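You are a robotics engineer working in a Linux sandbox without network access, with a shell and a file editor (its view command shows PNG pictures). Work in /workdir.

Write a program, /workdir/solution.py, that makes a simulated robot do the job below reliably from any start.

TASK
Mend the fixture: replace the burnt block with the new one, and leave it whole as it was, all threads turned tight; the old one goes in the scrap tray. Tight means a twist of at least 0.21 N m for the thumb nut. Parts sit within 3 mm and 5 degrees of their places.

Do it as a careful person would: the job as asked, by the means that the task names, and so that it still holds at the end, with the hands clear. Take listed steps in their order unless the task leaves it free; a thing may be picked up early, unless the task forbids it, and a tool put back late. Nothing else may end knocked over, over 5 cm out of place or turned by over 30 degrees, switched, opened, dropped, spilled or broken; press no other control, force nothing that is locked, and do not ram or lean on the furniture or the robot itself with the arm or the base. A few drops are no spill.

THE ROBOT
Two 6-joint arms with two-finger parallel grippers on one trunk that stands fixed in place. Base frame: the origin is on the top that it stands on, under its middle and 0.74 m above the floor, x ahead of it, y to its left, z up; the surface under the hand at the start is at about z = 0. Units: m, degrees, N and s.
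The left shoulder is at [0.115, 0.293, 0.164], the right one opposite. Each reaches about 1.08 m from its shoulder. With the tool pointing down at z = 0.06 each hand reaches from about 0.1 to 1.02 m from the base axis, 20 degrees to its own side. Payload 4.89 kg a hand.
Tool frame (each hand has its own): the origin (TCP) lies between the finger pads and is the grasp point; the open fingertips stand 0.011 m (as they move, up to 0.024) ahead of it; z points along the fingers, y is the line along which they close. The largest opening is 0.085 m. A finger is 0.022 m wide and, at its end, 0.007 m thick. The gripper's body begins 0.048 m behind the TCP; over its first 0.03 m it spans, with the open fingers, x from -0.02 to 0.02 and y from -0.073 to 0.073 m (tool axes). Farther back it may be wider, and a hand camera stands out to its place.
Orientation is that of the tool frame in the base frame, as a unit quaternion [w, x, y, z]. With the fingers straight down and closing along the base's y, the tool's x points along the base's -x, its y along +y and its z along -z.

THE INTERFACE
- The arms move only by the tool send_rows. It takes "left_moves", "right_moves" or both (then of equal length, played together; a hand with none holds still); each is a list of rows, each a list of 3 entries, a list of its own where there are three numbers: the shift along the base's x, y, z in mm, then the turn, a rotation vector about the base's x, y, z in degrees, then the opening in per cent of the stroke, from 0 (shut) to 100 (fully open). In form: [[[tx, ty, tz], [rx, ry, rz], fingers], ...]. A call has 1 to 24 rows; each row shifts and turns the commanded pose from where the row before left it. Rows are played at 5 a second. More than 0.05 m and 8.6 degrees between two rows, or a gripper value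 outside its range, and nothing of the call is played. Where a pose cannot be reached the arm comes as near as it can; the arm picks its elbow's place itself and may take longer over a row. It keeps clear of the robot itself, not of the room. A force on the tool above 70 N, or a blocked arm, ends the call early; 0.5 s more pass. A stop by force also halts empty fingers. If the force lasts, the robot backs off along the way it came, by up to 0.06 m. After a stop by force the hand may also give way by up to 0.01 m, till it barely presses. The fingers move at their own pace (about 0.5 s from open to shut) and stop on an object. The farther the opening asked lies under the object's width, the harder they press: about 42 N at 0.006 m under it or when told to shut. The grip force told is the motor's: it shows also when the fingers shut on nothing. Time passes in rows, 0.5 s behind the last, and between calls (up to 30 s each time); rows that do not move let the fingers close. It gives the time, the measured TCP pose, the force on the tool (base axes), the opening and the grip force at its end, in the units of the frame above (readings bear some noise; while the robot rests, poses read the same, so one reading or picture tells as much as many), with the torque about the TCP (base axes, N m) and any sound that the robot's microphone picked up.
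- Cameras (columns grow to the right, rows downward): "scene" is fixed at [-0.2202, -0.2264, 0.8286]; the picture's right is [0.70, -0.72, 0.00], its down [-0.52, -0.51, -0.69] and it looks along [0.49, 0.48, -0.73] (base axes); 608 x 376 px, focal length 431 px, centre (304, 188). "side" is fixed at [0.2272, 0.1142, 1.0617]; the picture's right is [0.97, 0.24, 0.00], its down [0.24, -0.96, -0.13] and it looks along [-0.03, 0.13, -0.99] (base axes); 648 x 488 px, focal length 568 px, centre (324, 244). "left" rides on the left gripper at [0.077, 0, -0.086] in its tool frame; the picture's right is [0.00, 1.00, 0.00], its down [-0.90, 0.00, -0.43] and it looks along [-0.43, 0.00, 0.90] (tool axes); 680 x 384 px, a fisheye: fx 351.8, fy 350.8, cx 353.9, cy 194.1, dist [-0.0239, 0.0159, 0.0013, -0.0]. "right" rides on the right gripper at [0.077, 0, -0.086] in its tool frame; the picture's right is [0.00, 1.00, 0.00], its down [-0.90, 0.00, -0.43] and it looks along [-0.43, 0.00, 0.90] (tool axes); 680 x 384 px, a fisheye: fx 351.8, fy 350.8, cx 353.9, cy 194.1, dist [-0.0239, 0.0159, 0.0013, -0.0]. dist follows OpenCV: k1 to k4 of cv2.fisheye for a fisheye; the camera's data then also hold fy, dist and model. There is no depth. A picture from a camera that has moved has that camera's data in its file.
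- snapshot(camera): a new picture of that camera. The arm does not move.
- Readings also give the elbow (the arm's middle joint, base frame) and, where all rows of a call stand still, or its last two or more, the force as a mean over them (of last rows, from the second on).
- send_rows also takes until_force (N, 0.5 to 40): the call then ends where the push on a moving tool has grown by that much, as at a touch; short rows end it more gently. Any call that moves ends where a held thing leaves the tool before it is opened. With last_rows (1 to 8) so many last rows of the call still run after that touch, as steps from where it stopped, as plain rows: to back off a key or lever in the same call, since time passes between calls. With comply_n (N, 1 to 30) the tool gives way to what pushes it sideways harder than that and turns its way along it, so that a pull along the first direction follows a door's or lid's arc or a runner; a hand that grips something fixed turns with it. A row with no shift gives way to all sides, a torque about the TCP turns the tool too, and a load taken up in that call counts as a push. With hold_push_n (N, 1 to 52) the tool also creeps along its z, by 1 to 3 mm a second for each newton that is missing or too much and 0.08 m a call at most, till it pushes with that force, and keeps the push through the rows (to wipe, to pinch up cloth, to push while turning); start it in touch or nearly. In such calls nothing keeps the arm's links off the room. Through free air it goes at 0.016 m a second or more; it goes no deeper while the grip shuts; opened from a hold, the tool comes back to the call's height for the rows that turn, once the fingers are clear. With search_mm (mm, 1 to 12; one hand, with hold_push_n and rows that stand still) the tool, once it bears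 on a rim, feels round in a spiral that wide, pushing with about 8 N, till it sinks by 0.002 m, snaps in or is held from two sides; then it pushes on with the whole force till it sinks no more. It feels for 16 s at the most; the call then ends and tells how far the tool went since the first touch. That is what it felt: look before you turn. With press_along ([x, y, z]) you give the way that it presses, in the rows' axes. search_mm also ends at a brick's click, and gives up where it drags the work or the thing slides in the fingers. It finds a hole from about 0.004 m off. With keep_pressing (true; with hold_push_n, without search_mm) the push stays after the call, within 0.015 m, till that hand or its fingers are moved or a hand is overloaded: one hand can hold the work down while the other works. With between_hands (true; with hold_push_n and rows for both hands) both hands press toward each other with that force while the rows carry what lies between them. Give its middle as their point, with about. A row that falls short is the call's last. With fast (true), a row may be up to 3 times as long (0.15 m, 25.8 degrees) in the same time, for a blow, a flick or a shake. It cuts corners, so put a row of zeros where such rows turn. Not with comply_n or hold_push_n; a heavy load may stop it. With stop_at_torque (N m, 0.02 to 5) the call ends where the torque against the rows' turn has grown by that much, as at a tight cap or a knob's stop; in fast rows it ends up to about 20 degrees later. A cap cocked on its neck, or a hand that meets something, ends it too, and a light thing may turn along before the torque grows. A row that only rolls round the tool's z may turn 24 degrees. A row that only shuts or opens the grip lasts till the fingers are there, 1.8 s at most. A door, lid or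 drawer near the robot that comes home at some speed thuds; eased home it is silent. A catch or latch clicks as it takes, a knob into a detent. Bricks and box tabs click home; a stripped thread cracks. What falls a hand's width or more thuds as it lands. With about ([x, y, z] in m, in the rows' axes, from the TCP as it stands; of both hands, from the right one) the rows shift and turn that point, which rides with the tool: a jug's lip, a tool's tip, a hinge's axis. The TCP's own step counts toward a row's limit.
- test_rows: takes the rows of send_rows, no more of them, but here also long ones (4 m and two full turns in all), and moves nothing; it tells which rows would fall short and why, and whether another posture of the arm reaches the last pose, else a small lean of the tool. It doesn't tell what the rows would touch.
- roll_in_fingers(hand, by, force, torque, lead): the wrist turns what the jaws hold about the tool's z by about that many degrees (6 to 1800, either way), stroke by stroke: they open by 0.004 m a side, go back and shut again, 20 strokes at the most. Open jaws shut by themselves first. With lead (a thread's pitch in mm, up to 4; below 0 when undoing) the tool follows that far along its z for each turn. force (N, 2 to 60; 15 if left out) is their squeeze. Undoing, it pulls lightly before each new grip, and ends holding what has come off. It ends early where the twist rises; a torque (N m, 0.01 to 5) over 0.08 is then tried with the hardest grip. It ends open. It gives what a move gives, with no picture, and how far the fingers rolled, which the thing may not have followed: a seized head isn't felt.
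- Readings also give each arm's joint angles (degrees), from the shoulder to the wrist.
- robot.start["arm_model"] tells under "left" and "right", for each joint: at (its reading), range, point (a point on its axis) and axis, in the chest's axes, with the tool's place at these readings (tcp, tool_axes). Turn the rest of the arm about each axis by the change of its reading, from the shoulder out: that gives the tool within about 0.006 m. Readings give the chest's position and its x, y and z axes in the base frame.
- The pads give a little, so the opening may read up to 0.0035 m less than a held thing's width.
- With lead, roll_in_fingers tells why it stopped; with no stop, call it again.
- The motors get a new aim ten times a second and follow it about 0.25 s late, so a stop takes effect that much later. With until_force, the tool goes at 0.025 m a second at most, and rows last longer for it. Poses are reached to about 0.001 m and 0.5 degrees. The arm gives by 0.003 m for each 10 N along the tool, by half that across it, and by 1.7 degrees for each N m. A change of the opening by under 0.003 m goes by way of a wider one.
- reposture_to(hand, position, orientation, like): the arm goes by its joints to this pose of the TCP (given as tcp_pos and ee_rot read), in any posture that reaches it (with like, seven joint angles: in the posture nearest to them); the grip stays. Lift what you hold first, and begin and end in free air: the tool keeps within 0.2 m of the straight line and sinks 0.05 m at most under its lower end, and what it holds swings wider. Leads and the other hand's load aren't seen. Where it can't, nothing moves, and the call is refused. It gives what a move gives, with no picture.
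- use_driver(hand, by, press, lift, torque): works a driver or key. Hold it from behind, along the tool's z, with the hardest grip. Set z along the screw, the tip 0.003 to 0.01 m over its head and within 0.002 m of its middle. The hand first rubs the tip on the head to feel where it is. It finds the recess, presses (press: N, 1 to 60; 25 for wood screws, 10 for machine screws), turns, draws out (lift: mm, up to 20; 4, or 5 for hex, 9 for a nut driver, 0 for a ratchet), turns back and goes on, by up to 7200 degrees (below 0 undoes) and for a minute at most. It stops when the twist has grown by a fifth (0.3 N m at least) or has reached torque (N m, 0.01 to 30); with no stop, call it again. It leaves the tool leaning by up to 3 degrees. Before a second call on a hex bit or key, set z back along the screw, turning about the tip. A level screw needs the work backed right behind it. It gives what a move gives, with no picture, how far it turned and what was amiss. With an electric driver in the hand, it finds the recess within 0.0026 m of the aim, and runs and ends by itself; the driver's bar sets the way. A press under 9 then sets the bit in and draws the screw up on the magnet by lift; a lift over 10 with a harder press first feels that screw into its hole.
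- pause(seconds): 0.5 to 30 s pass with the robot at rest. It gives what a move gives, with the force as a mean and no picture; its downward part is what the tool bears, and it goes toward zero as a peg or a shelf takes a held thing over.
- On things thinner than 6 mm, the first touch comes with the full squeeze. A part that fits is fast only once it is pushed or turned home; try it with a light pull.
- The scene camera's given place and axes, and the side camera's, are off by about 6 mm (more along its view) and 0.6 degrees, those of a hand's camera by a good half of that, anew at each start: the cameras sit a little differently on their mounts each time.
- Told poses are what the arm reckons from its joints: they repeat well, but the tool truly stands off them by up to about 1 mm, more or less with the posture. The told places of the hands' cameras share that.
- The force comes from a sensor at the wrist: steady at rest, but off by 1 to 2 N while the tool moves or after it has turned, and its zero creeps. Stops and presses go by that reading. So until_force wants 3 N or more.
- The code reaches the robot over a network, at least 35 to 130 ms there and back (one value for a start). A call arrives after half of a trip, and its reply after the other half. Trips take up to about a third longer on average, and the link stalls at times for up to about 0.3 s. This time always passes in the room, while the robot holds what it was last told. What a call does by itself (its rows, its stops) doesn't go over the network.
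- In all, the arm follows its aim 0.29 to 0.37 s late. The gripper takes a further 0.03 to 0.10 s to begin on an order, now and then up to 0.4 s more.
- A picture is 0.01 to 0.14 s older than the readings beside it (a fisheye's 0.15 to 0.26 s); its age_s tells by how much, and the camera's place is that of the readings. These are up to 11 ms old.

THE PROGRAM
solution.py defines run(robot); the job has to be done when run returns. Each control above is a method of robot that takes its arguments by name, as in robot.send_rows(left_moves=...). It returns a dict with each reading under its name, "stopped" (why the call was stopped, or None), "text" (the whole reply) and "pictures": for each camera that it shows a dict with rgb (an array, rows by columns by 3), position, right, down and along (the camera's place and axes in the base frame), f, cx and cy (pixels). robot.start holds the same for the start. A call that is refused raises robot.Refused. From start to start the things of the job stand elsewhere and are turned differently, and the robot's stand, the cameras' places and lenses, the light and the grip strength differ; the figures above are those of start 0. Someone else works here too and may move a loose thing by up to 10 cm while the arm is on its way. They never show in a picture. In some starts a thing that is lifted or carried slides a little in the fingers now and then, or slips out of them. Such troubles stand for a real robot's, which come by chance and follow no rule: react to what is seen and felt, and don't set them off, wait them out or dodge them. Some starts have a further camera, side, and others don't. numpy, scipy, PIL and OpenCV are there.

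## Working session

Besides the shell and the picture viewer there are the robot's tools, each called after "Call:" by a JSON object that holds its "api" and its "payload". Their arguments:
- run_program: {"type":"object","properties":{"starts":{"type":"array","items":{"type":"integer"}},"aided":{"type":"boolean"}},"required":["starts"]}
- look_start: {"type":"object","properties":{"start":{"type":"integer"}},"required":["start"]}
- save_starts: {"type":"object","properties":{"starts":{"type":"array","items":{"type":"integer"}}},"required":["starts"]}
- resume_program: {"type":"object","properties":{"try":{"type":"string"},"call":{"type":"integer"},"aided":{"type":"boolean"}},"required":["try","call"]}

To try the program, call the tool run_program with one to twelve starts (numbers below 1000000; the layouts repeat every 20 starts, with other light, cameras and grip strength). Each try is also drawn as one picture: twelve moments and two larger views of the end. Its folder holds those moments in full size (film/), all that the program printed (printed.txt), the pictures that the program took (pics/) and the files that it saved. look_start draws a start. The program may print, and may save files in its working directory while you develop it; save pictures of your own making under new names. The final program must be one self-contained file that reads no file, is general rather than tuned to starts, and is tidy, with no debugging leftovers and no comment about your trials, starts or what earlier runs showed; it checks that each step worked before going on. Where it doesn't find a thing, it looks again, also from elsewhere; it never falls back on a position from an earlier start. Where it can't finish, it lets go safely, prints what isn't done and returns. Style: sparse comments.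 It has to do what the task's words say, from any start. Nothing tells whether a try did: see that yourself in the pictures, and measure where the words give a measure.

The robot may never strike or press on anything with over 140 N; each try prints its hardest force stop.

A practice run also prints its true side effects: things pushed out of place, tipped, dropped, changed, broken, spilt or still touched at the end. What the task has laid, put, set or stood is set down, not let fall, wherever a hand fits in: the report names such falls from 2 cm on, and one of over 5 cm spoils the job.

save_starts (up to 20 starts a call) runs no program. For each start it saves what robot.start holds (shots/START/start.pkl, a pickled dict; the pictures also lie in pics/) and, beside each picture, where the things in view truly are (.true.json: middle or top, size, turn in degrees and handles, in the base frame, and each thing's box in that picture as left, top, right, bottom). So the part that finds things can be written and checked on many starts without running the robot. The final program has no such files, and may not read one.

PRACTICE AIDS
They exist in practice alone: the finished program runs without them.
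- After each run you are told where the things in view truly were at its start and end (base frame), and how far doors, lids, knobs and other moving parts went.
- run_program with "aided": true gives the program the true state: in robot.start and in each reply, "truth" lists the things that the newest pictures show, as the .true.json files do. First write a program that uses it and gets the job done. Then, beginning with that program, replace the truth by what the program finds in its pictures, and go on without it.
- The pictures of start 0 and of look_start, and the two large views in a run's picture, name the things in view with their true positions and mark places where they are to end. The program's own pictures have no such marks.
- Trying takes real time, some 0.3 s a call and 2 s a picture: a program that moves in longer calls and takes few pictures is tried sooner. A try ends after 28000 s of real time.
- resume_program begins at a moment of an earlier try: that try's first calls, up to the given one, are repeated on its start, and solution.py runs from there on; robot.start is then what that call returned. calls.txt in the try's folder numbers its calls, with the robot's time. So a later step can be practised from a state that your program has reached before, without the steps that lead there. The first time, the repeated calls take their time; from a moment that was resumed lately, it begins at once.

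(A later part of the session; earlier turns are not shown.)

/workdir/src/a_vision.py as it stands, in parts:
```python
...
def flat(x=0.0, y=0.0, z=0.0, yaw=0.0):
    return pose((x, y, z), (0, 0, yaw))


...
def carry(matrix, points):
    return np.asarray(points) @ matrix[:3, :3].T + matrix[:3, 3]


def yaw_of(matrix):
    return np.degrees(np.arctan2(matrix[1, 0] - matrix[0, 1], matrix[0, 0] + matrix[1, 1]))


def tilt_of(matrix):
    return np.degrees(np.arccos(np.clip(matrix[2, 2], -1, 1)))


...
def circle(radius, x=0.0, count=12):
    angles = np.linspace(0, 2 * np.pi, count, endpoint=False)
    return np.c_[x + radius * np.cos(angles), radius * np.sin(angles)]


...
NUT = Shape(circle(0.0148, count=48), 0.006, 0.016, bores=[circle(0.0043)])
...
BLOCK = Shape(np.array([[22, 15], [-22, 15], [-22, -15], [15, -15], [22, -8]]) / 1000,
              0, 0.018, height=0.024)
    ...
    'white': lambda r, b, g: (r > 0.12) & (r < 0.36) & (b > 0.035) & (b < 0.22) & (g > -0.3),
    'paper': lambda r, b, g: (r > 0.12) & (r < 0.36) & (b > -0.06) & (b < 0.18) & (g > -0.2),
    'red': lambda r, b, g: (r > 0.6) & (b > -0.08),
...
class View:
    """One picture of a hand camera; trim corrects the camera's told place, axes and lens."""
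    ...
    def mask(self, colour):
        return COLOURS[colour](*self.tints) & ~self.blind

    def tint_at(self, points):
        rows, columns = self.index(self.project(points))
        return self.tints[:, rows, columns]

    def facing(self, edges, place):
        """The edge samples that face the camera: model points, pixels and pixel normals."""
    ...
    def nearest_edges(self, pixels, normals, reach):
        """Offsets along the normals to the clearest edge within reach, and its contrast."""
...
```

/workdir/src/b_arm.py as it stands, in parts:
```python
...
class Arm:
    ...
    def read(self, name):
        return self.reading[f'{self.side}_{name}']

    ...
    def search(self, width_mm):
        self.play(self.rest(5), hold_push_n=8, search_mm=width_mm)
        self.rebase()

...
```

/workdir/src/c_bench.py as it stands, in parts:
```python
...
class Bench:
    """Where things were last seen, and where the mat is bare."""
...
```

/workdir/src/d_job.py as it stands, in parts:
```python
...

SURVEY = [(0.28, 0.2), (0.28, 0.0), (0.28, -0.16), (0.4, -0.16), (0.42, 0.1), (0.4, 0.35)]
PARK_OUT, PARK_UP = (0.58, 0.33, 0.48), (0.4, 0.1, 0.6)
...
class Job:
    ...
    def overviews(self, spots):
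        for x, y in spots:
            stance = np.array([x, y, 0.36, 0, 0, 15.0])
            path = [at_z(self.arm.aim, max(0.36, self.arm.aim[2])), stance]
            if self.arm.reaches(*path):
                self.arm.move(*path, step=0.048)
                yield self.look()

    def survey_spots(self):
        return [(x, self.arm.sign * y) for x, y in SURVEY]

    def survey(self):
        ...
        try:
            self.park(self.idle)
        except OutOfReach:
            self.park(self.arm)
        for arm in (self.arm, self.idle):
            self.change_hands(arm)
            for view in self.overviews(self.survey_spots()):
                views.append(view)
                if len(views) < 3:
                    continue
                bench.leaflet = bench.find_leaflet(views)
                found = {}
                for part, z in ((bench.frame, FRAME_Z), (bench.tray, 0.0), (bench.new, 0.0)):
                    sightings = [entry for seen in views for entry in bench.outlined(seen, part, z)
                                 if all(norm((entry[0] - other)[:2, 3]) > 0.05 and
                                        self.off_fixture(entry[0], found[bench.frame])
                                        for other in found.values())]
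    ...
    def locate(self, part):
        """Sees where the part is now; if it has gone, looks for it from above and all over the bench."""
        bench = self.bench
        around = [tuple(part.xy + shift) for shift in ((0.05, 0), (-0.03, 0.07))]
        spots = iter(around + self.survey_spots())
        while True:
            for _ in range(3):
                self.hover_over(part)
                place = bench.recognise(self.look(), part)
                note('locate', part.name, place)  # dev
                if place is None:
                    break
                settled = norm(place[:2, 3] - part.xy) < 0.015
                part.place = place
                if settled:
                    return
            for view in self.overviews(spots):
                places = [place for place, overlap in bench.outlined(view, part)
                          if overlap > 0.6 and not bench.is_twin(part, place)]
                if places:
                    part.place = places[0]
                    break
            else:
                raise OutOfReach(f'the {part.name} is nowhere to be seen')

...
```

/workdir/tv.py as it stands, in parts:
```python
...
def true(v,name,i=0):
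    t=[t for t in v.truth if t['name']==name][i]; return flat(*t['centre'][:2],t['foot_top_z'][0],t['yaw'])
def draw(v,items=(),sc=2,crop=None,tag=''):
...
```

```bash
                part.place[2, 3] = min(part.z, self.bench.tops(part.place[None, :3, 3], 0, part)[0])
        elif arm.width > arm.opening + 0.002:
            arm.fingers(min(arm.width + 0.012, Arm.STROKE))
        if arm.aim[2] < 0.12:
            arm.feel(at_z(arm.aim, min(arm.aim[2] + 0.04, 0.12)), 15, step=0.005)

    def insist(self, part, done, act):
        """Looks at the part and acts on it until it is seen to be as wanted."""
        reason = 'it does not stay as it should'
        for _ in range(10):
            try:
                if self.arm.opening < part.opening:
                    self.arm.fingers(part.opening)
                self.locate(part)
                if done(part):
                    return
                act(part)
            except (Setback, self.robot.Refused) as setback:
                reason = str(setback)
                print(f'Setback with the {part.name}: {reason}')
                self.recover()
                if isinstance(setback, OutOfReach):
                    self.next_setup()
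        raise Unfinished(f'{part.name}: {reason}')

    def next_setup(self):
        self.setups.append(self.setups.pop(0))
        try:
            self.change_hands(*self.setups[0])
        except Setback as setback:
            print(f'Setback in changing hands: {setback}')

    # ---- threads

    def grip_nut(self, nut, height):
        """Stance on the nut's stud with the nut so far above its seat."""
        return upright(*carry(self.bench.fixture @ nut.seat, (0, 0, nut.grip_z + height)), self.arm.aim[3])

    def stroke_range(self, nut):
        """The widest span of yaws, in whole flats from here, that the wrist and the room allow."""
        arm, ends = self.arm, []
        body = hand_body(nut.opening)
        for way in (-1, 1):
            end = arm.aim[3]
            while abs(end + 45 * way - arm.middle_yaw) < 168 and self.bench.lack(
                    [np.r_[arm.aim[:3], end + way * turn, 0, 0] for turn in range(0, 46, 9)],
                    body[body[:, 2] > 0], 0.0) < 0:
                end += 45 * way
            ends.append(end)
        if ends[0] == ends[1]:
            raise OutOfReach('there is no room to turn the thumb nut')
        return ends

    def regrip(self, nut, height, yaw):
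        arm = self.arm
        arm.fingers(0.039)
        stance = self.grip_nut(nut, height)
        arm.move(stance, np.r_[stance[:3], yaw, 0, 0])
        self.squeeze(nut)

    def close_on_stud(self, nut):
        """Grips a nut that is on its stud; gives its height above its seat."""
        height = np.clip(nut.z - NUT_Z, 0, THREAD) * (not self.bench.seated(nut))
        nut.place = flat(*carry(self.bench.fixture @ nut.seat, (0, 0, height)), yaw_of(nut.place))
        self.reach_down(nut)
        self.take_hold(nut)
        nut.place = flat(*nut.place[:3, 3], self.arm.stance[3])
        if height == 0:
            self.learn_grip_bias()
        self.held = None
        return height

    def unscrew(self, nut):
        arm = self.arm
        height = self.close_on_stud(nut)
        low, high = self.stroke_range(nut)
        while height < 2.5 * THREAD:
            turned, _ = arm.roll(high - arm.aim[3])
            note('undo', round(turned), round(arm.width * 1000, 1), arm.read('force'))  # dev
            height += PITCH * turned / 360
            if height > THREAD:
                nut.place = flat(*nut.xy, NUT_Z + THREAD, arm.stance[3])
                grip = inv(arm.hand) @ nut.place
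                if not arm.feel(raised(arm.aim, 0.013), 4, step=0.002) or arm.width < 0.02:
                    self.held, self.grip = nut, grip
                    return self.check_hold()
            self.regrip(nut, min(height, THREAD), low)
        raise Setback('the thumb nut does not come off')

    def screw_down(self, nut):
        arm = self.arm
        height = self.close_on_stud(nut)
        low, high = self.stroke_range(nut)
        for _ in range(int(15 * 360 / (high - low)) + 6):
            if arm.aim[3] - low < 80:
                self.regrip(nut, max(height, 0), self.flat_below(high))
            lead = PITCH * (arm.aim[3] - low) / 360
            arm.follow([raised(arm.aim, -lead * (height > 0))])
            turned, stopped = arm.roll(low - arm.aim[3], stop_at_torque=0.25)
            note('run down', round(turned), stopped, round(arm.width * 1000, 1), arm.read('force'))  # dev
            height -= PITCH * turned / 360
            if stopped and self.tighten(nut, max(height, 0), low, high):
                self.tight.append(nut)
                nut.place = flat(*nut.xy, NUT_Z, arm.stance[3])
                arm.fingers(nut.opening)
                return self.back_off()
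        raise Setback('the thumb nut does not turn tight')

    def flat_below(self, yaw):
        """The highest yaw up to this one at which the pads meet the nut as they do now."""
        return yaw + 1 - (yaw + 1 - self.arm.aim[3]) % 45

    def tighten(self, nut, height, low, high):
        """Tight means that a fresh grip meets the full twist within a few degrees, twice running."""
        firm = 0
        for _ in range(5):
            here = self.arm.aim[3]
            self.regrip(nut, height, here if here - low > 45 else self.flat_below(min(here + 135, high)))
            turned, stopped = self.arm.roll(-45, turn=2, stop_at_torque=TWIST)
            note('tighten', round(turned, 1), stopped, round(self.arm.width * 1000, 1), self.arm.read('ft_torque'), self.arm.reading['stopped'])  # dev
            if not stopped:
                return False
            firm = firm + 1 if turned < 35 else 0
            if firm == 2:
                return True
        return False

    # ---- the steps

    def lies_aside(self, part):
        return part.z < 0.002 and not self.bench.in_tray(part.place[:3, 3])

    def take_off(self, part):
        if part.shape is NUT and self.bench.on_stud(part):
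            self.unscrew(part)
        else:
            self.pick_up(part)
        self.see_grip()
        self.lay_aside()

    def tray_stances(self, grip):
        middle = self.bench.tray.place @ flat(z=TRAY_FLOOR)
        stances = [stance_of(middle @ flat(yaw=turn) @ inv(grip), 0) for turn in range(0, 360, 45)]
        return self.by_comfort(stances)

    def is_scrapped(self, block):
        return not block.dropped and block.z < 0.01 and self.bench.in_tray(block.place[:3, 3], 0.015)

    def scrap(self, block):
        bench = self.bench
        stances = (wound for stance in self.tray_stances(flat(z=-block.grip_z))
                   for wound in self.windings(stance))
        if not any(self.arm.reaches(raised(stance, 0.1), stance) for stance in stances):
            raise OutOfReach('the scrap tray is out of reach of this hand')
        self.pick_up(block)
        self.approach(self.tray_stances(self.grip), 0.07, skip=bench.tray)
        self.locate(bench.tray)
        self.set_down(self.approach(self.tray_stances(self.grip), 0.03, skip=bench.tray), TRAY_FLOOR)

    def read_key(self):
        """Sees at which corner of the empty pocket the block's cut corner belongs."""
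        bench = self.bench
        for z, turn in ((0.11, 90), (0.11, 0), (0.13, -90), (0.15, 45)):
            try:
                self.approach([stance_of(bench.fixture @ flat(0, 0, z, turn + half), 0) for half in (0, 180)], 0)
            except Setback:
                continue
            redder = redder_end(self.look(), bench.fixture, POCKET_MARK)
            note('key', redder)  # dev
            if abs(redder) > 0.25:
                bench.new.seat = flat(z=BLOCK_Z, yaw=0 if redder > 0 else 180)
                return
        raise Unfinished("the pocket's key was not seen")

    def insert(self, part):
        """Brings a part from where it lies to its seat, a nut only to the start of its thread."""
        arm, bench = self.arm, self.bench
        self.pick_up(part)
        seat = bench.fixture @ part.seat @ flat(z=THREAD * (part.shape is NUT))
        entry = RIM_Z if part.shape is BLOCK else STUD_TOP
        turns = {NUT: range(0, 360, 45), BLOCK: (0,)}.get(part.shape, (0, 180))
        seats = [seat @ flat(yaw=turn) for turn in turns]
        if part.shape is NUT:
            seats.sort(key=lambda option: abs(wrap(yaw_of(option) - arm.aim[3])))
        hover = entry + 0.009 - seat[2, 3]
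        for seat, stance in ((option, wound) for option in seats
                             for wound in self.windings(self.stance_for(option))):
            path = self.route(raised(stance, hover), then=[stance])
            if path:
                arm.move(*path)
                break
        else:
            raise OutOfReach(f'the seat of the {part.name} is out of reach')
        for _ in range(4):
            self.check_hold()
            self.see_grip()
            if self.lower_into(seat, entry):
                self.let_go()
                part.place = seat
                return self.back_off()
            arm.feel(raised(arm.aim, entry + 0.009 - self.foot_z()), 20)
        raise Setback(f'the {part.name} does not go into its seat')

    def lower_into(self, seat, entry):
        arm, stance = self.arm, self.stance_for(seat)
        arm.move(raised(stance, entry + 0.005 - seat[2, 3]), step=0.01)
        for searched in (False, True):
            if searched or not arm.feel(raised(stance, entry - 0.004 - seat[2, 3]), 4, step=0.0012):
                arm.feel(at_z(arm.aim, stance[2] - 0.005), 7, step=0.0025)
            self.check_hold()
            note('lowered', self.held.name, searched, round((self.foot_z() - seat[2, 3]) * 1000, 1), np.round((arm.stance - stance) * [1e3, 1e3, 1e3, 1, 1, 1], 1), arm.read('force'))  # dev
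            if self.foot_z() < seat[2, 3] + 0.0018:
                return True
            if not searched:
                arm.search(3)
        return False

    def is_fastened(self, nut):
        return nut in self.tight and self.bench.seated(nut)

    def fasten(self, nut):
        if not self.bench.on_stud(nut):
            self.insert(nut)
        elif nut in self.tight:
            self.tight.remove(nut)
            self.take_off(nut)
        else:
            self.screw_down(nut)

    def inspect(self):
        bench = self.bench
        self.arm.fingers(Arm.STROKE)
        for view in self.views_round_fixture(0.0):
            place, support = refine(view, WHOLE_FIXTURE, bench.fixture, (0.0005,) * 3 + (0.2,) * 3)
            window = carry(place, at_height(rectangle(0.012, 0.006), BLOCK_Z + BLOCK.high))
            orange = view.mask('orange')[view.index(view.project(window))].mean()
            note('inspect', support, orange)  # dev
            if support > 0.5 and orange >= 0.5:
                return
        raise Unfinished('the fixture does not look whole')

    def steps(self):
        bench, insist = self.bench, self.insist
        steps = [('find the parts', self.survey), ('measure the fixture', self.measure_fixture)]
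        steps += [(f'take off the {part.name}', partial(insist, part, self.lies_aside, self.take_off))
                  for part in (*bench.nuts, bench.frame, bench.guide)]
        steps += [('scrap the burnt block', partial(insist, bench.burnt, self.is_scrapped, self.scrap)),
                  ("find the pocket's key", self.read_key)]
        steps += [(f'fit the {part.name}', partial(insist, part, bench.seated, self.insert))
                  for part in (bench.new, bench.guide, bench.frame)]
        steps += [('tighten a thumb nut', partial(insist, nut, self.is_fastened, self.fasten))
                  for nut in bench.nuts]
        return steps + [('check the fixture', self.inspect)]

    def clear_hands(self):
        for action in (self.recover, partial(self.park, self.idle), partial(self.park, self.arm)):
            try:
                action()
            except (Setback, self.robot.Refused) as setback:
                print(f'Setback in clearing the hands: {setback}')


def run(robot):
    job = Job(robot)
    steps = job.steps()
    try:
        while steps:
            note('STEP', steps[0][0])  # dev
            steps[0][1]()
            steps.pop(0)
        print('The fixture is mended and the burnt block lies in the scrap tray.')
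    except (Unfinished, Setback, robot.Refused) as reason:
        print(f'Stopped: {reason}. Not done: ' + '; '.join(name for name, _ in steps) + '.')
    job.clear_hands()
E
sed -i 's/^from itertools import product/from functools import partial\nfrom itertools import product/' src/a_vision.py
cat > src/z_dev.py <<'E'


# ================= dev logging
import pickle, traceback
_L = {'f': None, 't': 0.0, 'n': 0, 'calls': 0}
def _f(a):
    if isinstance(a, np.ndarray) and a.shape == (4, 4):
        return f"[{a[0,3]*1000:.1f} {a[1,3]*1000:.1f} {a[2,3]*1000:.1f} y{yaw_of(a):.1f} t{tilt_of(a):.1f}]"
    if isinstance(a, (float, np.floating)): return f'{a:.2f}'
    return ' '.join(str(a).split())
def note(*a):
    if _L['f']:
        _L['f'].write(f"{_L['t']:.0f} " + ' '.join(map(_f, a)) + '\n'); _L['f'].flush()
class _Spy:
    def __init__(s, r): s.r = r; s.start = r.start; s.Refused = r.Refused
    def __getattr__(s, name):
        fn = getattr(s.r, name)
        def call(**kw):
            try: r = fn(**kw)
            except s.r.Refused as e:
                note('REFUSED', name, e); raise
            _L['calls'] += 1; _L['t'] = r.get('time', _L['t'])
            if name == 'snapshot': _L['pic'] = r['pictures'][kw['camera']]; _L['truth'] = r.get('truth')
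            elif name == 'test_rows':
                if 'every row is in reach' not in r['text']: note('   . noreach', r['text'][:200])
            else:
                k = ('left' if 'left_moves' in kw else 'right') + '_'
                extra = [t for t in r['text'].split('\n') if not t.startswith(('left', 'right', 'chest', 'time', 'stopped'))]
                note('   . c%d' % _L['calls'], k[0], {a: b for a, b in kw.items() if 'moves' not in a} or '', np.round(np.array(r[k + 'tcp_pos']) * 1000, 1), 'j', r[k + 'joint angles'][0], r[k + 'joint angles'][6], 'F', r[k + 'force'], 'Tz', r[k + 'ft_torque'][2], 'w', round(r[k + 'width'] * 1000, 1), 'g', r[k + 'gripper_force'], r['stopped'] or '')
                if extra: note('EXTRA', extra)
            return r
        return call
_look = Arm.look
def _spy_look(s):
    v = _look(s); _L['n'] += 1
    pic = dict(_L['pic']); pic['rgb'] = cv2.imencode('.png', np.asarray(pic['rgb']))[1]
    j = _L['job']
    pickle.dump(dict(pic=pic, hand=s.hand, w=s.width, trim=s.trim, truth=_L['truth'], places=[p.place for p in j.bench.parts], seats=[p.seat for p in j.bench.parts], fixture=j.bench.fixture, leaflet=j.bench.leaflet, grip=j.grip, held=j.bench.parts.index(j.held) if j.held else None), open(f"v{_L['n']:03d}.pkl", 'wb'))
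    note('   . view', _L['n'])
    return v
Arm.look = _spy_look
_init = Job.__init__
def _spy_init(s, robot): _init(s, robot); _L['job'] = s
Job.__init__ = _spy_init
_run = run
def run(robot):
    _L['f'] = open('log.txt', 'w')
    np.set_printoptions(suppress=True)
    try: _run(_Spy(robot))
    except Exception:
        _L['f'].write(traceback.format_exc()); print(traceback.format_exc()[-600:])
    note('END')
E
cat > build.sh <<'E'
#!/bin/bash
cd /workdir
if [ "$1" = final ]; then cat src/[a-d]_*.py | grep -v '# dev$' > solution.py; else cat src/[a-d]_*.py src/z_dev.py $2 > solution.py; fi
python -c "import solution" && wc -l solution.py
E
chmod +x build.sh && ./build.sh dev && cat > t3.py <<'E'
import solution as S,pickle,glob,time,numpy as np
from solution import *
from tv import fmt
S.note=lambda *a:None
def load(path):
    s=pickle.load(open(path,'rb')); H=np.eye(4); H[:3,:3]=(Rotation.from_quat(s['q'])*Rotation.from_quat([0,1,0,0])).as_matrix(); H[:3,3]=s['p']
    v=View(s['pic'],H,s['w'],np.zeros(9)); v.truth=s['truth']; return v
for run in sorted(glob.glob('runs/006_*')):
    t=time.time(); views=[load(f'{run}/shot_s{i}.pkl') for i in range(3)]; b=Bench()
    tr={x['name']:x for v in views for x in v.truth}
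    b.leaflet=b.find_leaflet(views); L=tr['fixture leaflet']; TL=flat(*L['centre'][:2],0,L['yaw']+90)@flat(-0.0965)
    out=[fmt(inv(TL)@b.leaflet)]
    for part,z,n in ((b.frame,0.05,'nest frame'),(b.tray,0,'head scrap'),(b.new,0,'new block')):
        s=sorted([e for v in views for e in b.outlined(v,part,z)],key=lambda e:-e[1]); x=tr[n]; T=flat(*x.get('centre',x.get('top'))[:2],z,x['yaw'])
        out+=[fmt(inv(T)@s[0][0])[:-6],[f"{e[1]:.2f}{'' if norm((e[0]-T)[:2,3])<.02 else '!'}" for e in s]]
    print(run[14:],*out,round(time.time()-t,1))
E
python t3.py | tr -d "',"
```

```text
1509 solution.py
0 [-2.49 0.46 0.00 y-0.75 t0.0] [1.37 -2.99 0.00 y179.29 [0.93 0.93 0.89 0.69!] [-4.46 -0.72 0.00 y179.39 [0.94 0.93 0.90] [4.24 0.55 0.00 y3.75 [0.89 0.88 0.88] 1.0
11 [6.19 4.48 0.00 y-0.16 t0.0] [4.36 3.80 0.00 y179.93 [0.88 0.85 0.83] [-2.34 -0.88 0.00 y-0.00 [0.95 0.93 0.87] [-3.57 1.56 0.00 y170.77 [0.84] 0.8
12 [3.27 -5.41 0.00 y-0.16 t0.0] [3.93 5.86 0.00 y178.17 [0.89 0.84 0.76] [4.16 10.57 0.00 y-89.87 [0.93 0.92 0.85] [1.45 -4.90 0.00 y0.74 [0.90 0.88 0.85] 1.0Traceback (most recent call last):
  File "/workdir/t3.py", line 12, in <module>
    out=[fmt(inv(TL)@b.leaflet)]
             ~~~~~~~^~~~~~~~~~
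ValueError: matmul: Input operand 1 does not have enough dimensions (has 0, gufunc core with signature (n?,k),(k,m?)->(n?,m?) requires 1)
```

```bash
cd /workdir && wc -l src/* && python - <<'E'
import re
def sub(f,a,b):
    s=open(f).read(); assert a in s,(f,a); open(f,'w').write(s.replace(a,b))
sub('src/a_vision.py',"(b < 0.18) & (g > -0.2)","(b < 0.18) & (g > -0.45)")
sub('src/c_bench.py',"> 0.03]","> 0.025]")
sub('src/d_job.py',"SURVEY = [(0.28, 0.2), (0.28, 0.0), (0.28, -0.16), (0.4, -0.16), (0.42, 0.1), (0.4, 0.35)]",
"""# x, y (toward the hand's own side) and the lean that turns the camera downward.
SURVEY = [(0.28, 0.2, 15), (0.3, 0.1, -12), (0.28, 0.0, 15), (0.28, -0.16, 15),
          (0.42, -0.16, 15), (0.42, 0.1, 15), (0.4, 0.35, 15)]""")
sub('src/d_job.py',"""        for x, y in spots:
            stance = np.array([x, y, 0.36, 0, 0, 15.0])""","""        for x, y, lean in spots:
            stance = np.array([x, y, 0.36, 0, 0, lean])""")
sub('src/d_job.py',"[(x, self.arm.sign * y) for x, y in SURVEY]","[(x, self.arm.sign * y, lean) for x, y, lean in SURVEY]")
sub('src/d_job.py',"if len(views) < 3:","if len(views) < 4:")
sub('src/d_job.py',"[tuple(part.xy + shift) for shift","[(*(part.xy + shift), 15) for shift")
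E
cat > ed.py <<'E'
def sub(f,a,b):
    f={'a':'src/a_vision.py','b':'src/b_arm.py','c':'src/c_bench.py','d':'src/d_job.py','z':'src/z_dev.py'}.get(f,f)
    s=open(f).read(); assert s.count(a)==1,(f,s.count(a),a); open(f,'w').write(s.replace(a,b))
E
./build.sh dev; sed -i 's/out=\[fmt(inv(TL)@b.leaflet)\]/out=[b.leaflet is not None and fmt(inv(TL)@b.leaflet)]/' t3.py; python t3.py | tr -d "',"
```

```text
  403 src/a_vision.py
  169 src/b_arm.py
  218 src/c_bench.py
  667 src/d_job.py
   52 src/z_dev.py
 1509 total
1511 solution.py
0 [-1.64 2.99 0.00 y-0.78 t0.0] [1.37 -2.99 0.00 y179.29 [0.93 0.93 0.89 0.69!] [-4.46 -0.72 0.00 y179.39 [0.94 0.93 0.90] [4.24 0.55 0.00 y3.75 [0.89 0.88 0.88] 1.1
11 [6.17 6.13 0.00 y-0.08 t0.0] [4.36 3.80 0.00 y179.93 [0.88 0.85 0.83] [-2.34 -0.88 0.00 y-0.00 [0.95 0.93 0.87] [-3.57 1.56 0.00 y170.77 [0.84] 0.7
12 [3.03 -5.42 0.00 y-0.29 t0.0] [3.93 5.86 0.00 y178.17 [0.89 0.84 0.76] [4.16 10.57 0.00 y-89.87 [0.93 0.92 0.85] [1.45 -4.90 0.00 y0.74 [0.90 0.88 0.85] 0.9
13 False [-0.87 -0.94 0.00 y-179.94 [0.85 0.84 0.81] [-2.12 0.72 0.00 y179.37 [0.95 0.93 0.88] [3.31 -2.47 0.00 y-1.69 [0.86 0.79 0.79 0.00! 0.00!] 0.9
14 [3.09 0.31 0.00 y-0.71 t0.0] [1.63 2.78 0.00 y-179.56 [0.89 0.88 0.84] [2.54 1.07 0.00 y0.65 [0.96 0.93 0.92] [-3.68 -2.51 0.00 y169.39 [0.80 0.78 0.71] 0.9
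15 [0.68 2.30 0.00 y0.28 t0.0] [-1.75 0.57 0.00 y-178.76 [0.92 0.92 0.91] [-3.33 -0.03 0.00 y0.89 [0.93 0.89 0.86] [3.43 -1.27 0.00 y-0.26 [0.83 0.67] 0.8
16 [31.75 -3.79 0.00 y-12.46 t0.0] [0.36 -2.46 0.00 y-179.94 [0.88 0.87 0.83] [5.03 -1.76 0.00 y178.28 [0.90 0.89 0.86] [-4.59 7.75 0.00 y-166.14 [0.80] 0.6
19 [2.43 0.72 0.00 y-1.65 t0.0] [-0.99 -0.75 0.00 y179.95 [0.85 0.82 0.77] [1.11 -0.34 0.00 y178.90 [0.94 0.91 0.88] [0.47 -0.09 0.00 y175.96 [0.87 0.47] 0.7Traceback (most recent call last):
  File "/workdir/t3.py", line 11, in <module>
    b.leaflet=b.find_leaflet(views); L=tr['fixture leaflet']; TL=flat(*L['centre'][:2],0,L['yaw']+90)@flat(-0.0965)
                                       ~~^^^^^^^^^^^^^^^^^^^
KeyError: 'fixture leaflet'
```

Call:
{"api": "run_program", "payload": {"starts": [4,7], "aided": true}}

```text
start 4: the program ran to its end; ended at 732 s after 455 calls; force stops 0; side effects: none; picture: runs/009_start4/film.png
truly, at the start (base frame, m): new block middle [0.409, -0.123, 0.012], turned 118.0 degrees; guide plate middle [0.34, 0.1, 0.045], turned -90.0 degrees; nest frame middle [0.34, 0.1, 0.055], turned -90.0 degrees; thumb nut middle [0.34, 0.158, 0.068], turned -90.0 degrees; thumb nut middle [0.34, 0.042, 0.068], turned -90.0 degrees; burnt block middle [0.34, 0.1, 0.034], turned -90.0 degrees; head scrap top [0.134, -0.072, 0.004], turned 139.0 degrees; fixture leaflet middle [0.573, 0.201, 0.133], turned -85.0 degrees
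truly, at the end (base frame, m): new block middle [0.34, 0.1, 0.034], turned -90.0 degrees; guide plate middle [0.34, 0.1, 0.045], turned -90.0 degrees; nest frame middle [0.34, 0.1, 0.055], turned -90.0 degrees; thumb nut middle [0.34, 0.158, 0.068], turned -89.0 degrees; thumb nut middle [0.34, 0.042, 0.068], turned -46.0 degrees; burnt block middle [0.136, -0.07, 0.016], turned -131.0 degrees; head scrap top [0.134, -0.072, 0.004], turned 139.0 degrees; fixture leaflet middle [0.573, 0.201, 0.133], turned -85.0 degrees
Setback with the nest frame: stopped in row 10 (right hand): the held thing left the tool; the commanded pose is now the measured one
The fixture is mended and the burnt block lies in the scrap tray.

start 7: the program ran to its end; ended at 835 s after 4000 calls; force stops 0; side effects: none; picture: runs/009_start7/film.png
truly, at the start (base frame, m): new block middle [0.185, -0.046, 0.012], turned -37.0 degrees; guide plate middle [0.29, 0.0, 0.045], turned -90.0 degrees; nest frame middle [0.29, 0.0, 0.055], turned -90.0 degrees; thumb nut middle [0.29, 0.058, 0.068], turned -90.0 degrees; thumb nut middle [0.29, -0.058, 0.068], turned -90.0 degrees; burnt block middle [0.29, 0.0, 0.034], turned -90.0 degrees; head scrap top [0.202, -0.291, 0.004], turned 74.0 degrees; fixture leaflet middle [0.499, 0.04, 0.133], turned -98.0 degrees
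truly, at the end (base frame, m): new block middle [0.185, -0.046, 0.012], turned -37.0 degrees; guide plate middle [0.289, 0.226, 0.005], turned -90.0 degrees; nest frame middle [0.19, 0.076, 0.005], turned -90.0 degrees; thumb nut middle [0.343, 0.117, 0.008], turned -63.0 degrees; thumb nut middle [0.228, -0.123, 0.008], turned -28.0 degrees; burnt block middle [0.29, 0.0, 0.034], turned -90.0 degrees; head scrap top [0.202, -0.291, 0.004], turned 74.0 degrees
Setback with the burnt block: the scrap tray is out of reach of this hand
Setback with the burnt block: there is no clear way for the hand
Setback with the burnt block: there is no clear way for the hand
Setback with the burnt block: there is no clear way for the hand
Setback with the burnt block: there is no clear way for the hand
Setback with the burnt block: there is no clear way for the hand
Setback with the burnt block: there is no clear way for the hand
Setback with the burnt block: there is no clear way for the hand
Setback with the burnt block: there is no clear way for the hand
Setback with the burnt block: there is no clear way for the hand
Stopped: burnt block: there is no clear way for the hand. Not done: scrap the burnt block; find the pocket's key; fit the new block; fit the guide plate; fit the nest frame; tighten a thumb nut; tighten a thumb nut; check the fixture.
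```

```bash
cd /workdir && grep -v '^[0-9]* \. ' runs/009_start4/log.txt | grep -v ' try ' | cut -c1-170 | sed 's/stopped in row.*//' | awk '!/undo/ || (++n%3==0)'
```

```text
0 STEP find the parts
5 change left (0.58, 0.33, 0.48)
14 leaflet [480.5 193.1 0.0 y5.1 t0.0] 0.94
14 survey nest frame [342.9 99.3 50.0 y90.7 t0.0] 0.92
14 survey scrap tray [132.1 -74.1 0.0 y139.1 t0.0] 0.96
14 survey new block [411.0 -122.0 0.0 y118.6 t0.0] 0.92
14 STEP measure the fixture
14 change left (0.58, 0.33, 0.48)
36 calibrated left 7 [340.3 99.7 0.0 y89.9 t0.0] 0.84 [-2.67 -0.85 4.2 0.01 0.08 0.11 -0.17 -0. 0.08]
36 change right (0.58, 0.33, 0.48)
70 calibrated right 7 [339.3 100.4 0.0 y90.0 t0.0] 0.86 [ 0.42 -1.8 1.87 -0.16 -0.09 -0.04 -0.37 0.42 -0.39]
70 STEP take off the thumb nut
80 locate thumb nut [339.2 158.4 60.1 y90.0 t0.3]
94 grip thumb nut [1.1 0.0 -27.2 y0.0 t0.2] [0.3 0.6 -26.4 y0.0 t0.6] 0.78
117 undo 315 27.80 [-2.0, 1.3, 3.8]
147 undo 315 27.80 [-1.6, 1.7, 4.2]
170 grip thumb nut [0.1 0.0 -27.5 y0.0 t0.1] [-0.1 -0.6 -26.3 y-0.0 t0.6] 0.90
180 set_down thumb nut True 0.40
184 locate thumb nut [259.5 210.4 0.0 y52.2 t0.0]
184 STEP take off the thumb nut
186 locate thumb nut [339.3 42.4 60.0 y90.0 t0.3]
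201 undo 180 27.80 [1.0, 0.6, 2.8]
232 undo 315 27.80 [-2.0, 0.9, 4.0]
261 undo 315 27.80 [-1.6, 0.5, 3.9]
275 grip thumb nut [0.4 0.1 -27.9 y-0.0 t0.2] [-0.0 -0.8 -26.7 y0.0 t1.0] 0.88
284 set_down thumb nut True 4.90
288 locate thumb nut [278.1 -14.7 0.0 y44.3 t0.0]
288 STEP take off the nest frame
292 locate nest frame [339.4 99.9 50.9 y90.0 t0.3]
297 grip nest frame [-0.2 0.0 -23.2 y-0.0 t0.3] [0.6 0.3 -23.8 y0.3 t0.3] 0.90
300 grip nest frame [-0.2 0.0 -23.2 y-0.0 t0.3] [-0.1 0.1 -23.6 y-0.1 t0.2] 0.89
308 locate nest frame [240.0 99.3 -0.1 y89.6 t0.0]
310 locate nest frame [240.1 99.2 -0.1 y89.5 t0.0]
310 STEP take off the guide plate
312 locate guide plate [339.1 100.1 39.9 y89.9 t0.6]
317 grip guide plate [-0.0 0.0 -23.7 y-0.0 t0.5] [-0.4 0.7 -23.4 y-0.0 t0.6] 0.82
320 grip guide plate [-0.0 0.0 -23.7 y-0.0 t0.5] [0.4 0.2 -23.9 y0.0 t0.8] 0.82
327 set_down guide plate True 0.20
331 locate guide plate [354.3 295.2 0.1 y89.7 t0.0]
331 STEP scrap the burnt block
334 locate burnt block [339.3 99.5 25.6 y89.9 t0.9]
347 locate scrap tray [134.9 -70.5 -0.1 y138.6 t0.0]
352 set_down burnt block True 3.90
356 locate burnt block [135.3 -69.4 4.0 y48.7 t0.0]
356 STEP find the pocket's key
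360 key -0.63
360 STEP fit the new block
363 locate new block [408.2 -122.5 -0.0 y118.1 t0.0]
382 grip new block [0.5 0.0 -33.0 y180.0 t0.1] [2.1 0.4 -38.6 y-179.9 t1.0] 0.87
387 lowered new block False -1.80 [ 0.6 1.2 -1.8 -0.1 0.2 -0.2] [-1.1, -1.4, 4.2]
392 locate new block [339.5 101.2 19.8 y-90.3 t0.3]
392 STEP fit the guide plate
396 locate guide plate [354.4 294.1 0.1 y89.7 t0.0]
405 grip guide plate [-0.6 0.0 -23.5 y-0.0 t0.1] [0.9 0.1 -24.1 y-0.1 t0.6] 0.83
413 lowered guide plate False -0.40 [ 0.8 0.3 -0.4 -0.2 0.1 0.1] [-0.2, -0.1, 0.1]
417 locate guide plate [339.7 100.0 39.8 y89.8 t0.2]
417 STEP fit the nest frame
420 locate nest frame [239.9 99.2 -0.1 y89.5 t0.0]
429 grip nest frame [-0.7 0.0 -23.0 y-0.0 t0.2] [-0.7 0.1 -23.2 y-0.1 t0.2] 0.87
436 lowered nest frame False 1.30 [ 0.6 0.8 1.3 -0.3 0.2 -0.1] [0.7, 0.6, -1.4]
440 locate nest frame [339.1 99.8 50.9 y89.9 t0.4]
440 STEP tighten a thumb nut
444 locate thumb nut [259.6 210.6 0.0 y52.2 t0.0]
456 grip thumb nut [0.1 0.0 -27.0 y0.0 t0.3] [0.1 0.1 -27.2 y0.0 t0.1] 0.80
461 lowered thumb nut False 0.40 [ 0.5 0.2 0.4 0.2 -0. -0.2] [0.6, 0.0, 0.1]
465 locate thumb nut [339.1 158.2 67.6 y90.0 t0.4]
474 run down 135 False 27.80 [2.5, -5.1, -2.6]
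485 run down 270 False 27.80 [4.1, -7.4, -4.6]
496 run down 270 False 27.80 [4.0, -7.4, -4.8]
507 run down 270 False 27.80 [4.2, -7.5, -4.7]
519 run down 270 False 27.80 [4.4, -7.0, -4.6]
530 run down 270 False 27.80 [6.3, -10.6, -3.5]
541 run down 270 False 27.80 [7.2, -7.9, -4.6]
552 run down 270 False 27.80 [6.4, -11.5, -3.0]
562 run down 153 True 27.80 [1.4, -2.3, -2.2]
567 tighten 4.00 True 27.80 [0.29, 0.17, -0.22] 
572 tighten 1.50 True 27.80 [-0.09, 0.03, -0.33] 
577 locate thumb nut [339.4 158.2 60.0 y23.4 t0.2]
577 STEP tighten a thumb nut
580 locate thumb nut [277.9 -14.9 0.0 y44.3 t0.0]
590 grip thumb nut [0.1 0.0 -26.9 y-0.0 t0.2] [-0.3 -0.2 -26.5 y0.0 t0.4] 0.76
594 lowered thumb nut False 0.40 [ 0.1 -0.8 0.4 0.2 -0.3 -0. ] [-0.9, 0.5, -0.5]
598 locate thumb nut [339.6 42.5 67.1 y45.0 t0.1]
606 run down 135 False 27.80 [3.8, -0.8, -0.6]
618 run down 270 False 27.80 [7.7, -6.8, -4.2]
629 run down 270 False 27.80 [6.6, -11.8, -4.4]
641 run down 270 False 27.80 [7.3, -6.6, -4.3]
653 run down 270 True 27.80 [5.2, -7.0, -4.2]
663 tighten 45.30 False 27.80 [0.15, 0.21, 0.07] None
666 run down 90 False 27.80 [6.2, -0.3, -1.7]
678 run down 270 False 27.80 [6.4, -10.6, -3.4]
689 run down 271 False 27.80 [6.3, -10.8, -2.8]
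701 run down 270 True 27.80 [3.9, -6.7, -4.3]
710 tighten 17.70 True 27.80 [-0.12, -0.06, -0.02] 
715 tighten 7.00 True 27.80 [-0.17, 0.03, -0.13] 
720 locate thumb nut [339.3 42.0 60.2 y21.0 t0.3]
720 STEP check the fixture
727 inspect 0.84 1.00
732 END
```

```bash
cd /workdir && grep -n 'STEP scrap' runs/009_start7/log.txt; awk '/STEP scrap/{f=1} f' runs/009_start7/log.txt | cut -c1-230 | awk '{k=$2 $3; if(k!=p||++n<2){print}; if(k!=p)n=0; p=k}' | head -30; grep REFUSED runs/009_start7/log.txt | cut -c1-200 | sort | uniq -c | head -5
```

```text
278:373 STEP scrap the burnt block
373 STEP scrap the burnt block
376 . c234 r  [290.3 0.4 106.2] j 45.10 -44.90 F [-0.3, 0.2, -0.5] Tz -0.01 w 68.00 g 0.10 
376 . view 42
376 try burnt block [289.8 0.2 22.0 y90.0 t0.0] [290.9 -1.7 25.9 y89.6 t0.9] 1.00
376 locate burnt block [290.9 -1.7 25.9 y89.6 t0.9]
376 . noreach right hand would fall short: row 3, 4 (row 3: the arm would meet the robot's body; short by 0.096 m and 0.0 degrees; no clear posture reaches the last pose from here; it does with the tool turned by [
376 . noreach right hand would fall short: row 1, 2, 3, 4 (row 1: the arm would meet the robot's body; short by 0.012 m and 1.0 degrees; no clear posture reaches the last pose from here; it does with the tool turne
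379 . c248 r {'until_force': 15} [290.2 0.2 119.8] j 45.10 -44.90 F [0.2, -0.3, -0.7] Tz -0.01 w 68.00 g 0.10 
379 change left (0.58, 0.33, 0.48)
384 . c250 r  [ 580.9 -329.9 480.9] j -4.80 -4.80 F [1.9, 1.3, 0.6] Tz -0.13 w 68.00 g 0.00 
388 . c252 l  [290.7 0.3 200.5] j 44.90 44.90 F [-0.3, 0.0, -0.1] Tz -0.01 w 85.30 g 0.00 
391 . c254 l  [291.9 -2.2 110.9] j 45.10 -45.20 F [2.2, 0.5, -1.7] Tz 0.07 w 85.30 g 0.00 
391 . view 43
391 try burnt block [290.9 -1.7 25.9 y89.6 t0.9] [289.9 2.1 24.4 y90.0 t2.3] 0.61
391 try burnt block [289.8 0.2 22.0 y90.0 t0.0] [289.4 -1.0 19.3 y90.1 t0.4] 0.61
391 locate burnt block None
397 . c257 l  [341. -2.4 360.9] j 36.50 35.60 F [-0.4, 0.1, -0.5] Tz 0.01 w 85.30 g 0.00 
397 . view 44
399 . c260 l  [261.5 67.6 360.2] j 35.30 34.40 F [0.5, 0.4, 0.0] Tz 0.03 w 85.30 g 0.10 
399 . view 45
401 . c263 l  [280.3 199.8 360.7] j 15.80 15.30 F [0.2, 0.0, -0.2] Tz 0.00 w 85.30 g 0.00 
401 . view 46
403 . c266 l  [299.6 99.5 360.8] j 38.40 37.80 F [-0.9, -0.2, -0.2] Tz 0.03 w 85.30 g 0.00 
403 . view 47
405 . c269 l  [280.5 0. 361.1] j 40.80 39.80 F [0.5, 0.9, 0.0] Tz 0.04 w 85.30 g 0.10 
405 . view 48
405 . noreach left hand would fall short: row 1, 2, 3, 4, 5, 6, 7 (row 1: the arm would meet the other arm; short by 0.026 m and 5.0 degrees; no clear posture reaches the last pose from here)
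405 . noreach left hand would fall short: row 1, 2, 3, 4, 5, 6, 7 (row 1: the arm would meet the other arm; short by 0.026 m and 5.0 degrees; no clear posture reaches the last pose from here)
405 change right (0.4, 0.1, 0.6)
445 . c680 l  [580.3 329.9 480.3] j -4.90 -4.90 F [0.1, 0.0, -0.6] Tz 0.03 w 85.30 g 0.00 
```

```bash
cd /workdir && awk '/^405 change/{f=1} f' runs/009_start7/log.txt | cut -c1-200 | sed 's/hand would fall short//; s/no clear posture reaches the last pose from here/NOPOST/' | awk '{k=$2 $3; if(k!=p||++n<2){print}; if(k!=p)n=0; p=k}' | head -22; echo; awk '$1>=519 && $1<=545' runs/009_start4/log.txt | cut -c1-150; awk '$1>=117 && $1<=128' runs/009_start4/log.txt | cut -c1-150; awk '$1>=701 && $1<=716' runs/009_start4/log.txt | cut -c1-260; tail -2 runs/009_start7/calls.txt | cut -c1-200
cat > tw.py <<'E'
import pickle,glob,sys,time
exec(''.join(open(f).read() for f in sorted(glob.glob('/workdir/src/[a-d]_*.py'))))
np.set_printoptions(precision=2,suppress=True,linewidth=170)
def fmt(a):
    if isinstance(a,np.ndarray) and a.shape==(4,4): return f"[{a[0,3]*1000:.1f} {a[1,3]*1000:.1f} {a[2,3]*1000:.1f} y{yaw_of(a):.1f} t{tilt_of(a):.1f}]"
    return f'{a:.2f}' if isinstance(a,(float,np.floating)) else str(a)
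VERB=[0]
def note(*a):
    if VERB[0]: print(*map(fmt,a))
def load(run,n):
    s=pickle.load(open(f'runs/{run}/v{n:03d}.pkl','rb')); s['pic']['rgb']=cv2.imdecode(s['pic']['rgb'],1)
    v=View(s['pic'],s['hand'],s['w'],s['trim']); v.rgb=s['pic']['rgb']; v.truth=s['truth']; v.s=s
    b=v.bench=Bench(); b.fixture=s['fixture']; b.leaflet=s['leaflet']
    for p,x,y in zip(b.parts,s['places'],s['seats']): p.place=x; p.seat=y
    return v
def true(v,name,i=0):
    t=[t for t in v.truth if t['name']==name][i]; return flat(*t['centre'][:2],t['foot_top_z'][0],t['yaw'])
def draw(v,items=(),sc=2,crop=None,tag='',mask=None):
    im=v.rgb[...,::-1].copy()
    im[v.blind^ndimage.binary_erosion(v.blind)]=(255,0,255)
    if mask is not None: im[mask^ndimage.binary_dilation(mask)]=(0,255,255)
    im=cv2.resize(im,None,fx=sc,fy=sc,interpolation=cv2.INTER_CUBIC if sc>=1 else cv2.INTER_AREA); allp=[]
    for shape,place in items:
        _,px,n=v.facing(shape,place); off,c=v.nearest_edges(px,n,1.5); allp.append(px)
        for p,o,k in zip(px,off,c): cv2.circle(im,tuple(np.rint(((p+0.5)*sc-0.5)*8).astype(int)),6,(0,255,0) if abs(o)<0.8 and k>2.5 else (0,0,255),-1,cv2.LINE_AA,3)
    if crop:
        c=(np.concatenate(allp).mean(0)*sc); im=cv2.getRectSubPix(im,crop,tuple(map(float,c.round())))
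    im=np.ascontiguousarray(im[::-1,::-1]); cv2.putText(im,tag,(4,16),0,0.5,(0,255,255),1); return im
def mont(ims,cols,name='v/m.png'):
    while len(ims)%cols: ims.append(ims[0]*0)
    cv2.imwrite(name,np.vstack([np.hstack(ims[i:i+cols]) for i in range(0,len(ims),cols)]))
def views_before(run,pat):
    import re
    n=0;out=[]
    for l in open(f'runs/{run}/log.txt'):
        m=re.search(r'\. view (\d+)',l)
        if m: n=int(m[1])
        elif re.search(pat,l): out.append(n)
    return out
E
python - <<'E'
from tw import *
ims=[]
for run,n in (('009_start7',42),('009_start7',43),('009_start4',views_before('009_start4','locate burnt')[0]),('009_start4',views_before('009_start4','locate burnt')[1])):
    v=load(run,n); T=true(v,'burnt block'); ims.append(draw(v,[(BLOCK.edges,T)],2.5,(400,400),mask=v.mask('charred')))
    t=v.tint_at(carry(T,BLOCK.face)); print(np.percentile(t,[5,50,95],axis=1).T.ravel())
run='009_start4'
for pat,sh in (('grip new',BLOCK),('grip thumb',NUT)):
  for n in views_before(run,pat)[:3]:
    v=load(run,n); name='new block' if sh is BLOCK else 'thumb nut'
    T=min([true(v,name,i) for i in range(sum(t['name']==name for t in v.truth))],key=lambda T:norm((T-v.hand)[:3,3])); print(fmt(inv(v.hand)@T)); ims.append(draw(v,[(sh.edges,T)],2.5,(400,400)))
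mont(ims,4)
E
```

```text
405 change right (0.4, 0.1, 0.6)
445 . c680 l  [580.3 329.9 480.3] j -4.90 -4.90 F [0.1, 0.0, -0.6] Tz 0.03 w 85.30 g 0.00 
450 . c682 r  [290.6 -0. 200.1] j 44.90 44.90 F [2.5, 0.6, 0.9] Tz -0.11 w 68.00 g 0.00 
452 . c684 l  [400. 99.6 600.3] j 26.70 26.70 F [0.1, -0.2, -0.1] Tz 0.02 w 85.30 g 0.10 
452 . noreach right : row 1, 2, 3, 4, 5, 6 (row 1: the arm would meet the robot's body; short by 0.17 m and 25.0 degrees; NOPOST)
452 . noreach right : row 1, 2, 3, 4, 5, 6 (row 1: the arm would meet the robot's body; short by 0.17 m and 25.0 degrees; NOPOST)
452 change left (0.4, 0.1, 0.6)
491 . c1094 l  [580.3 329.6 480.1] j -4.90 -4.90 F [-0.1, -0.1, 0.2] Tz -0.01 w 85.30 g 0.00 
495 . c1096 r  [ 580.8 -329.4 480.5] j -4.80 -4.80 F [2.0, 1.1, 0.6] Tz -0.13 w 68.00 g 0.10 
499 . c1098 l  [289.8 -0.7 201.1] j 45.10 45.10 F [0.0, 0.5, 0.1] Tz 0.00 w 85.30 g 0.00 
502 . c1100 r  [400.4 -99.5 599.7] j 26.60 26.60 F [2.3, 0.6, 0.3] Tz -0.13 w 68.00 g 0.00 
502 . noreach left : row 1, 2, 3, 4, 5, 6 (row 1: the arm would meet the other arm; short by 0.152 m and 35.0 degrees; NOPOST)
502 . noreach left : row 1, 2, 3, 4, 5, 6 (row 1: the arm would meet the other arm; short by 0.152 m and 35.0 degrees; NOPOST)
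502 change right (0.58, 0.33, 0.48)
540 . c1510 r  [ 580.3 -330.3 480.1] j -4.90 -4.90 F [1.8, 0.6, 0.9] Tz -0.13 w 68.00 g 0.00 
544 . c1512 l  [580.2 329.5 481.1] j -4.90 -4.90 F [-0.2, -0.7, 0.1] Tz 0.00 w 85.30 g 0.10 
549 . c1514 r  [290.6 -0.9 199.4] j 45.00 45.00 F [2.1, 0.6, 1.0] Tz -0.13 w 68.00 g 0.10 
549 . noreach right : row 1, 2, 3, 4, 5, 6 (row 1: the arm would meet the robot's body; short by 0.171 m and 25.0 degrees; NOPOST)
549 . noreach right : row 1, 2, 3, 4, 5, 6 (row 1: the arm would meet the robot's body; short by 0.171 m and 25.0 degrees; NOPOST)
549 change left (0.58, 0.33, 0.48)
589 . c1924 r  [ 581.4 -329.7 479.4] j -4.90 -4.90 F [1.5, 0.9, 0.7] Tz -0.12 w 68.00 g 0.00 
593 . c1926 l  [289.7 0.1 200.3] j 45.10 45.10 F [-0.1, -0.2, 0.0] Tz 0.02 w 85.30 g 0.10 

519 . c338 r {'stop_at_torque': 0.25} [340.1 158.3 90.4] j 52.10 141.90 F [4.4, -7.0, -4.6] Tz 0.24 w 27.80 g 36.00 
519 run down 270 False 27.80 [4.4, -7.0, -4.6]
520 . c339 r  [340.1 158.3 90.3] j 52.10 141.90 F [4.1, -7.2, -4.7] Tz 0.19 w 38.90 g 0.10 
523 . c340 r  [339.1 158.6 89.9] j 52.20 -127.80 F [-0.1, 0.2, 0.0] Tz -0.01 w 38.90 g 0.10 
525 . c341 r  [339.1 158.5 89.9] j 52.20 -127.80 F [-0.1, 0.0, 0.6] Tz -0.02 w 27.80 g 36.40 
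526 . c342 r  [339.1 158.5 89.9] j 52.20 -127.80 F [-0.4, -0.4, 2.5] Tz -0.02 w 27.80 g 35.80 
530 . c343 r {'stop_at_torque': 0.25} [339.8 157.7 89.1] j 52.10 142.20 F [6.3, -10.6, -3.5] Tz 0.25 w 27.80 g 35.40 
530 run down 270 False 27.80 [6.3, -10.6, -3.5]
532 . c344 r  [339.8 157.7 89.1] j 52.10 142.50 F [4.0, -7.0, -4.8] Tz 0.23 w 38.90 g 0.00 
535 . c345 r  [339.7 158.7 88.9] j 52.10 -127.90 F [0.0, 0.1, 0.0] Tz 0.02 w 38.90 g 0.00 
536 . c346 r  [339.7 158.6 89. ] j 52.10 -128.00 F [0.0, -0.6, 1.0] Tz 0.00 w 27.80 g 35.50 
537 . c347 r  [339.7 158.6 89. ] j 52.10 -128.00 F [0.2, -0.9, 1.0] Tz 0.02 w 27.80 g 35.90 
541 . c348 r {'stop_at_torque': 0.25} [340. 157.9 88. ] j 52.10 142.30 F [7.2, -7.9, -4.6] Tz 0.25 w 27.80 g 36.00 
541 run down 270 False 27.80 [7.2, -7.9, -4.6]
542 . c349 r  [338.9 158.2 88. ] j 52.20 142.10 F [4.5, -7.3, -4.9] Tz 0.21 w 38.90 g 0.20 
117 . c85 r  [338.8 158.2 89.3] j 52.20 -149.70 F [-2.0, 1.3, 3.8] Tz -0.12 w 27.80 g 36.00 
117 undo 315 27.80 [-2.0, 1.3, 3.8]
118 . c86 r  [338.9 157.9 88.3] j 52.20 -149.90 F [-1.7, 2.6, 1.4] Tz -0.10 w 38.90 g 0.10 
122 . c87 r  [338.6 157.9 89. ] j 52.20 165.00 F [3.4, -4.8, -3.8] Tz 0.11 w 38.90 g 0.10 
123 . c88 r  [339.5 157.3 89.6] j 52.20 165.10 F [5.6, -6.2, -3.3] Tz 0.12 w 27.80 g 36.20 
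127 . c89 r  [339. 158. 90.4] j 52.20 -149.90 F [-1.0, 1.7, 3.7] Tz -0.12 w 27.80 g 35.80 
127 undo 315 27.80 [-1.0, 1.7, 3.7]
128 . c90 r  [339. 158.1 89.4] j 52.20 -150.20 F [-1.4, 2.3, 1.3] Tz -0.09 w 38.90 g 0.10 
701 . c436 r {'stop_at_torque': 0.25} [339.8 41.5 87. ] j 44.40 134.40 F [3.9, -6.7, -4.3] Tz 0.14 w 27.80 g 35.70 stopped in row 12 (right hand): the torque grew by the amount asked; the commanded pose is now the measured one
701 run down 270 True 27.80 [3.9, -6.7, -4.3]
702 . c437 r  [339.8 41.4 86.8] j 44.40 134.20 F [3.8, -6.5, -4.7] Tz 0.20 w 38.90 g 0.10 
704 . c438 r  [339.4 42.5 86.3] j 44.60 -0.70 F [1.3, -2.2, -1.4] Tz 0.09 w 38.90 g 0.00 
706 . c439 r  [339.9 42.3 86.6] j 44.50 -0.80 F [3.1, -4.4, -1.3] Tz 0.08 w 27.80 g 36.00 
710 . c440 r {'stop_at_torque': 0.33} [339.8 42.3 86.5] j 44.50 17.00 F [-0.4, 1.0, -0.3] Tz -0.02 w 27.80 g 35.90 stopped in row 10 (right hand): the torque grew by the amount asked; the commanded pose is now the measured one
710 tighten 17.70 True 27.80 [-0.12, -0.06, -0.02] stopped in row 10 (right hand): the torque grew by the amount asked; the commanded pose is now the measured one
711 . c441 r  [339.8 42.3 86.5] j 44.50 16.50 F [0.4, -0.1, -0.3] Tz 0.05 w 38.90 g 0.00 
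712 . c442 r  [338.7 42.5 87.1] j 44.60 16.60 F [0.0, -0.3, -0.6] Tz 0.01 w 38.90 g 0.20 
713 . c443 r  [339.1 42.1 87. ] j 44.60 16.60 F [1.3, -3.2, 0.5] Tz 0.04 w 27.80 g 35.80 
715 . c444 r {'stop_at_torque': 0.33} [339. 42.2 87. ] j 44.60 23.60 F [0.5, -1.0, 0.2] Tz -0.13 w 27.80 g 35.90 stopped in row 5 (right hand): the torque grew by the amount asked; the commanded pose is now the measured one
715 tighten 7.00 True 27.80 [-0.17, 0.03, -0.13] stopped in row 5 (right hand): the torque grew by the amount asked; the commanded pose is now the measured one
716 . c445 r  [339.1 42.2 86.9] j 44.60 23.20 F [0.2, -0.3, -0.1] Tz 0.01 w 44.00 g 0.00 
3999 830.5 s test_rows
4000 834.7 s send_rows
[ 0.25  0.37  0.47  0.03  0.13  0.2  -1.27 -1.05 -0.89]
[ 0.23  0.33  0.43  0.02  0.1   0.15 -1.27 -0.85 -0.69]
[ 0.25  0.37  0.46  0.06  0.16  0.24 -1.24 -1.01 -0.85]
[ 0.25  0.42  0.48  0.05  0.13  0.21 -1.15 -0.97 -0.81]
[0.8 -0.4 -37.0 y-179.8 t0.2]
[1.0 -0.2 -27.2 y-158.2 t0.2]
[-0.0 0.3 -27.2 y-112.3 t0.1]
[0.3 0.3 -27.2 y-67.4 t0.2]
```

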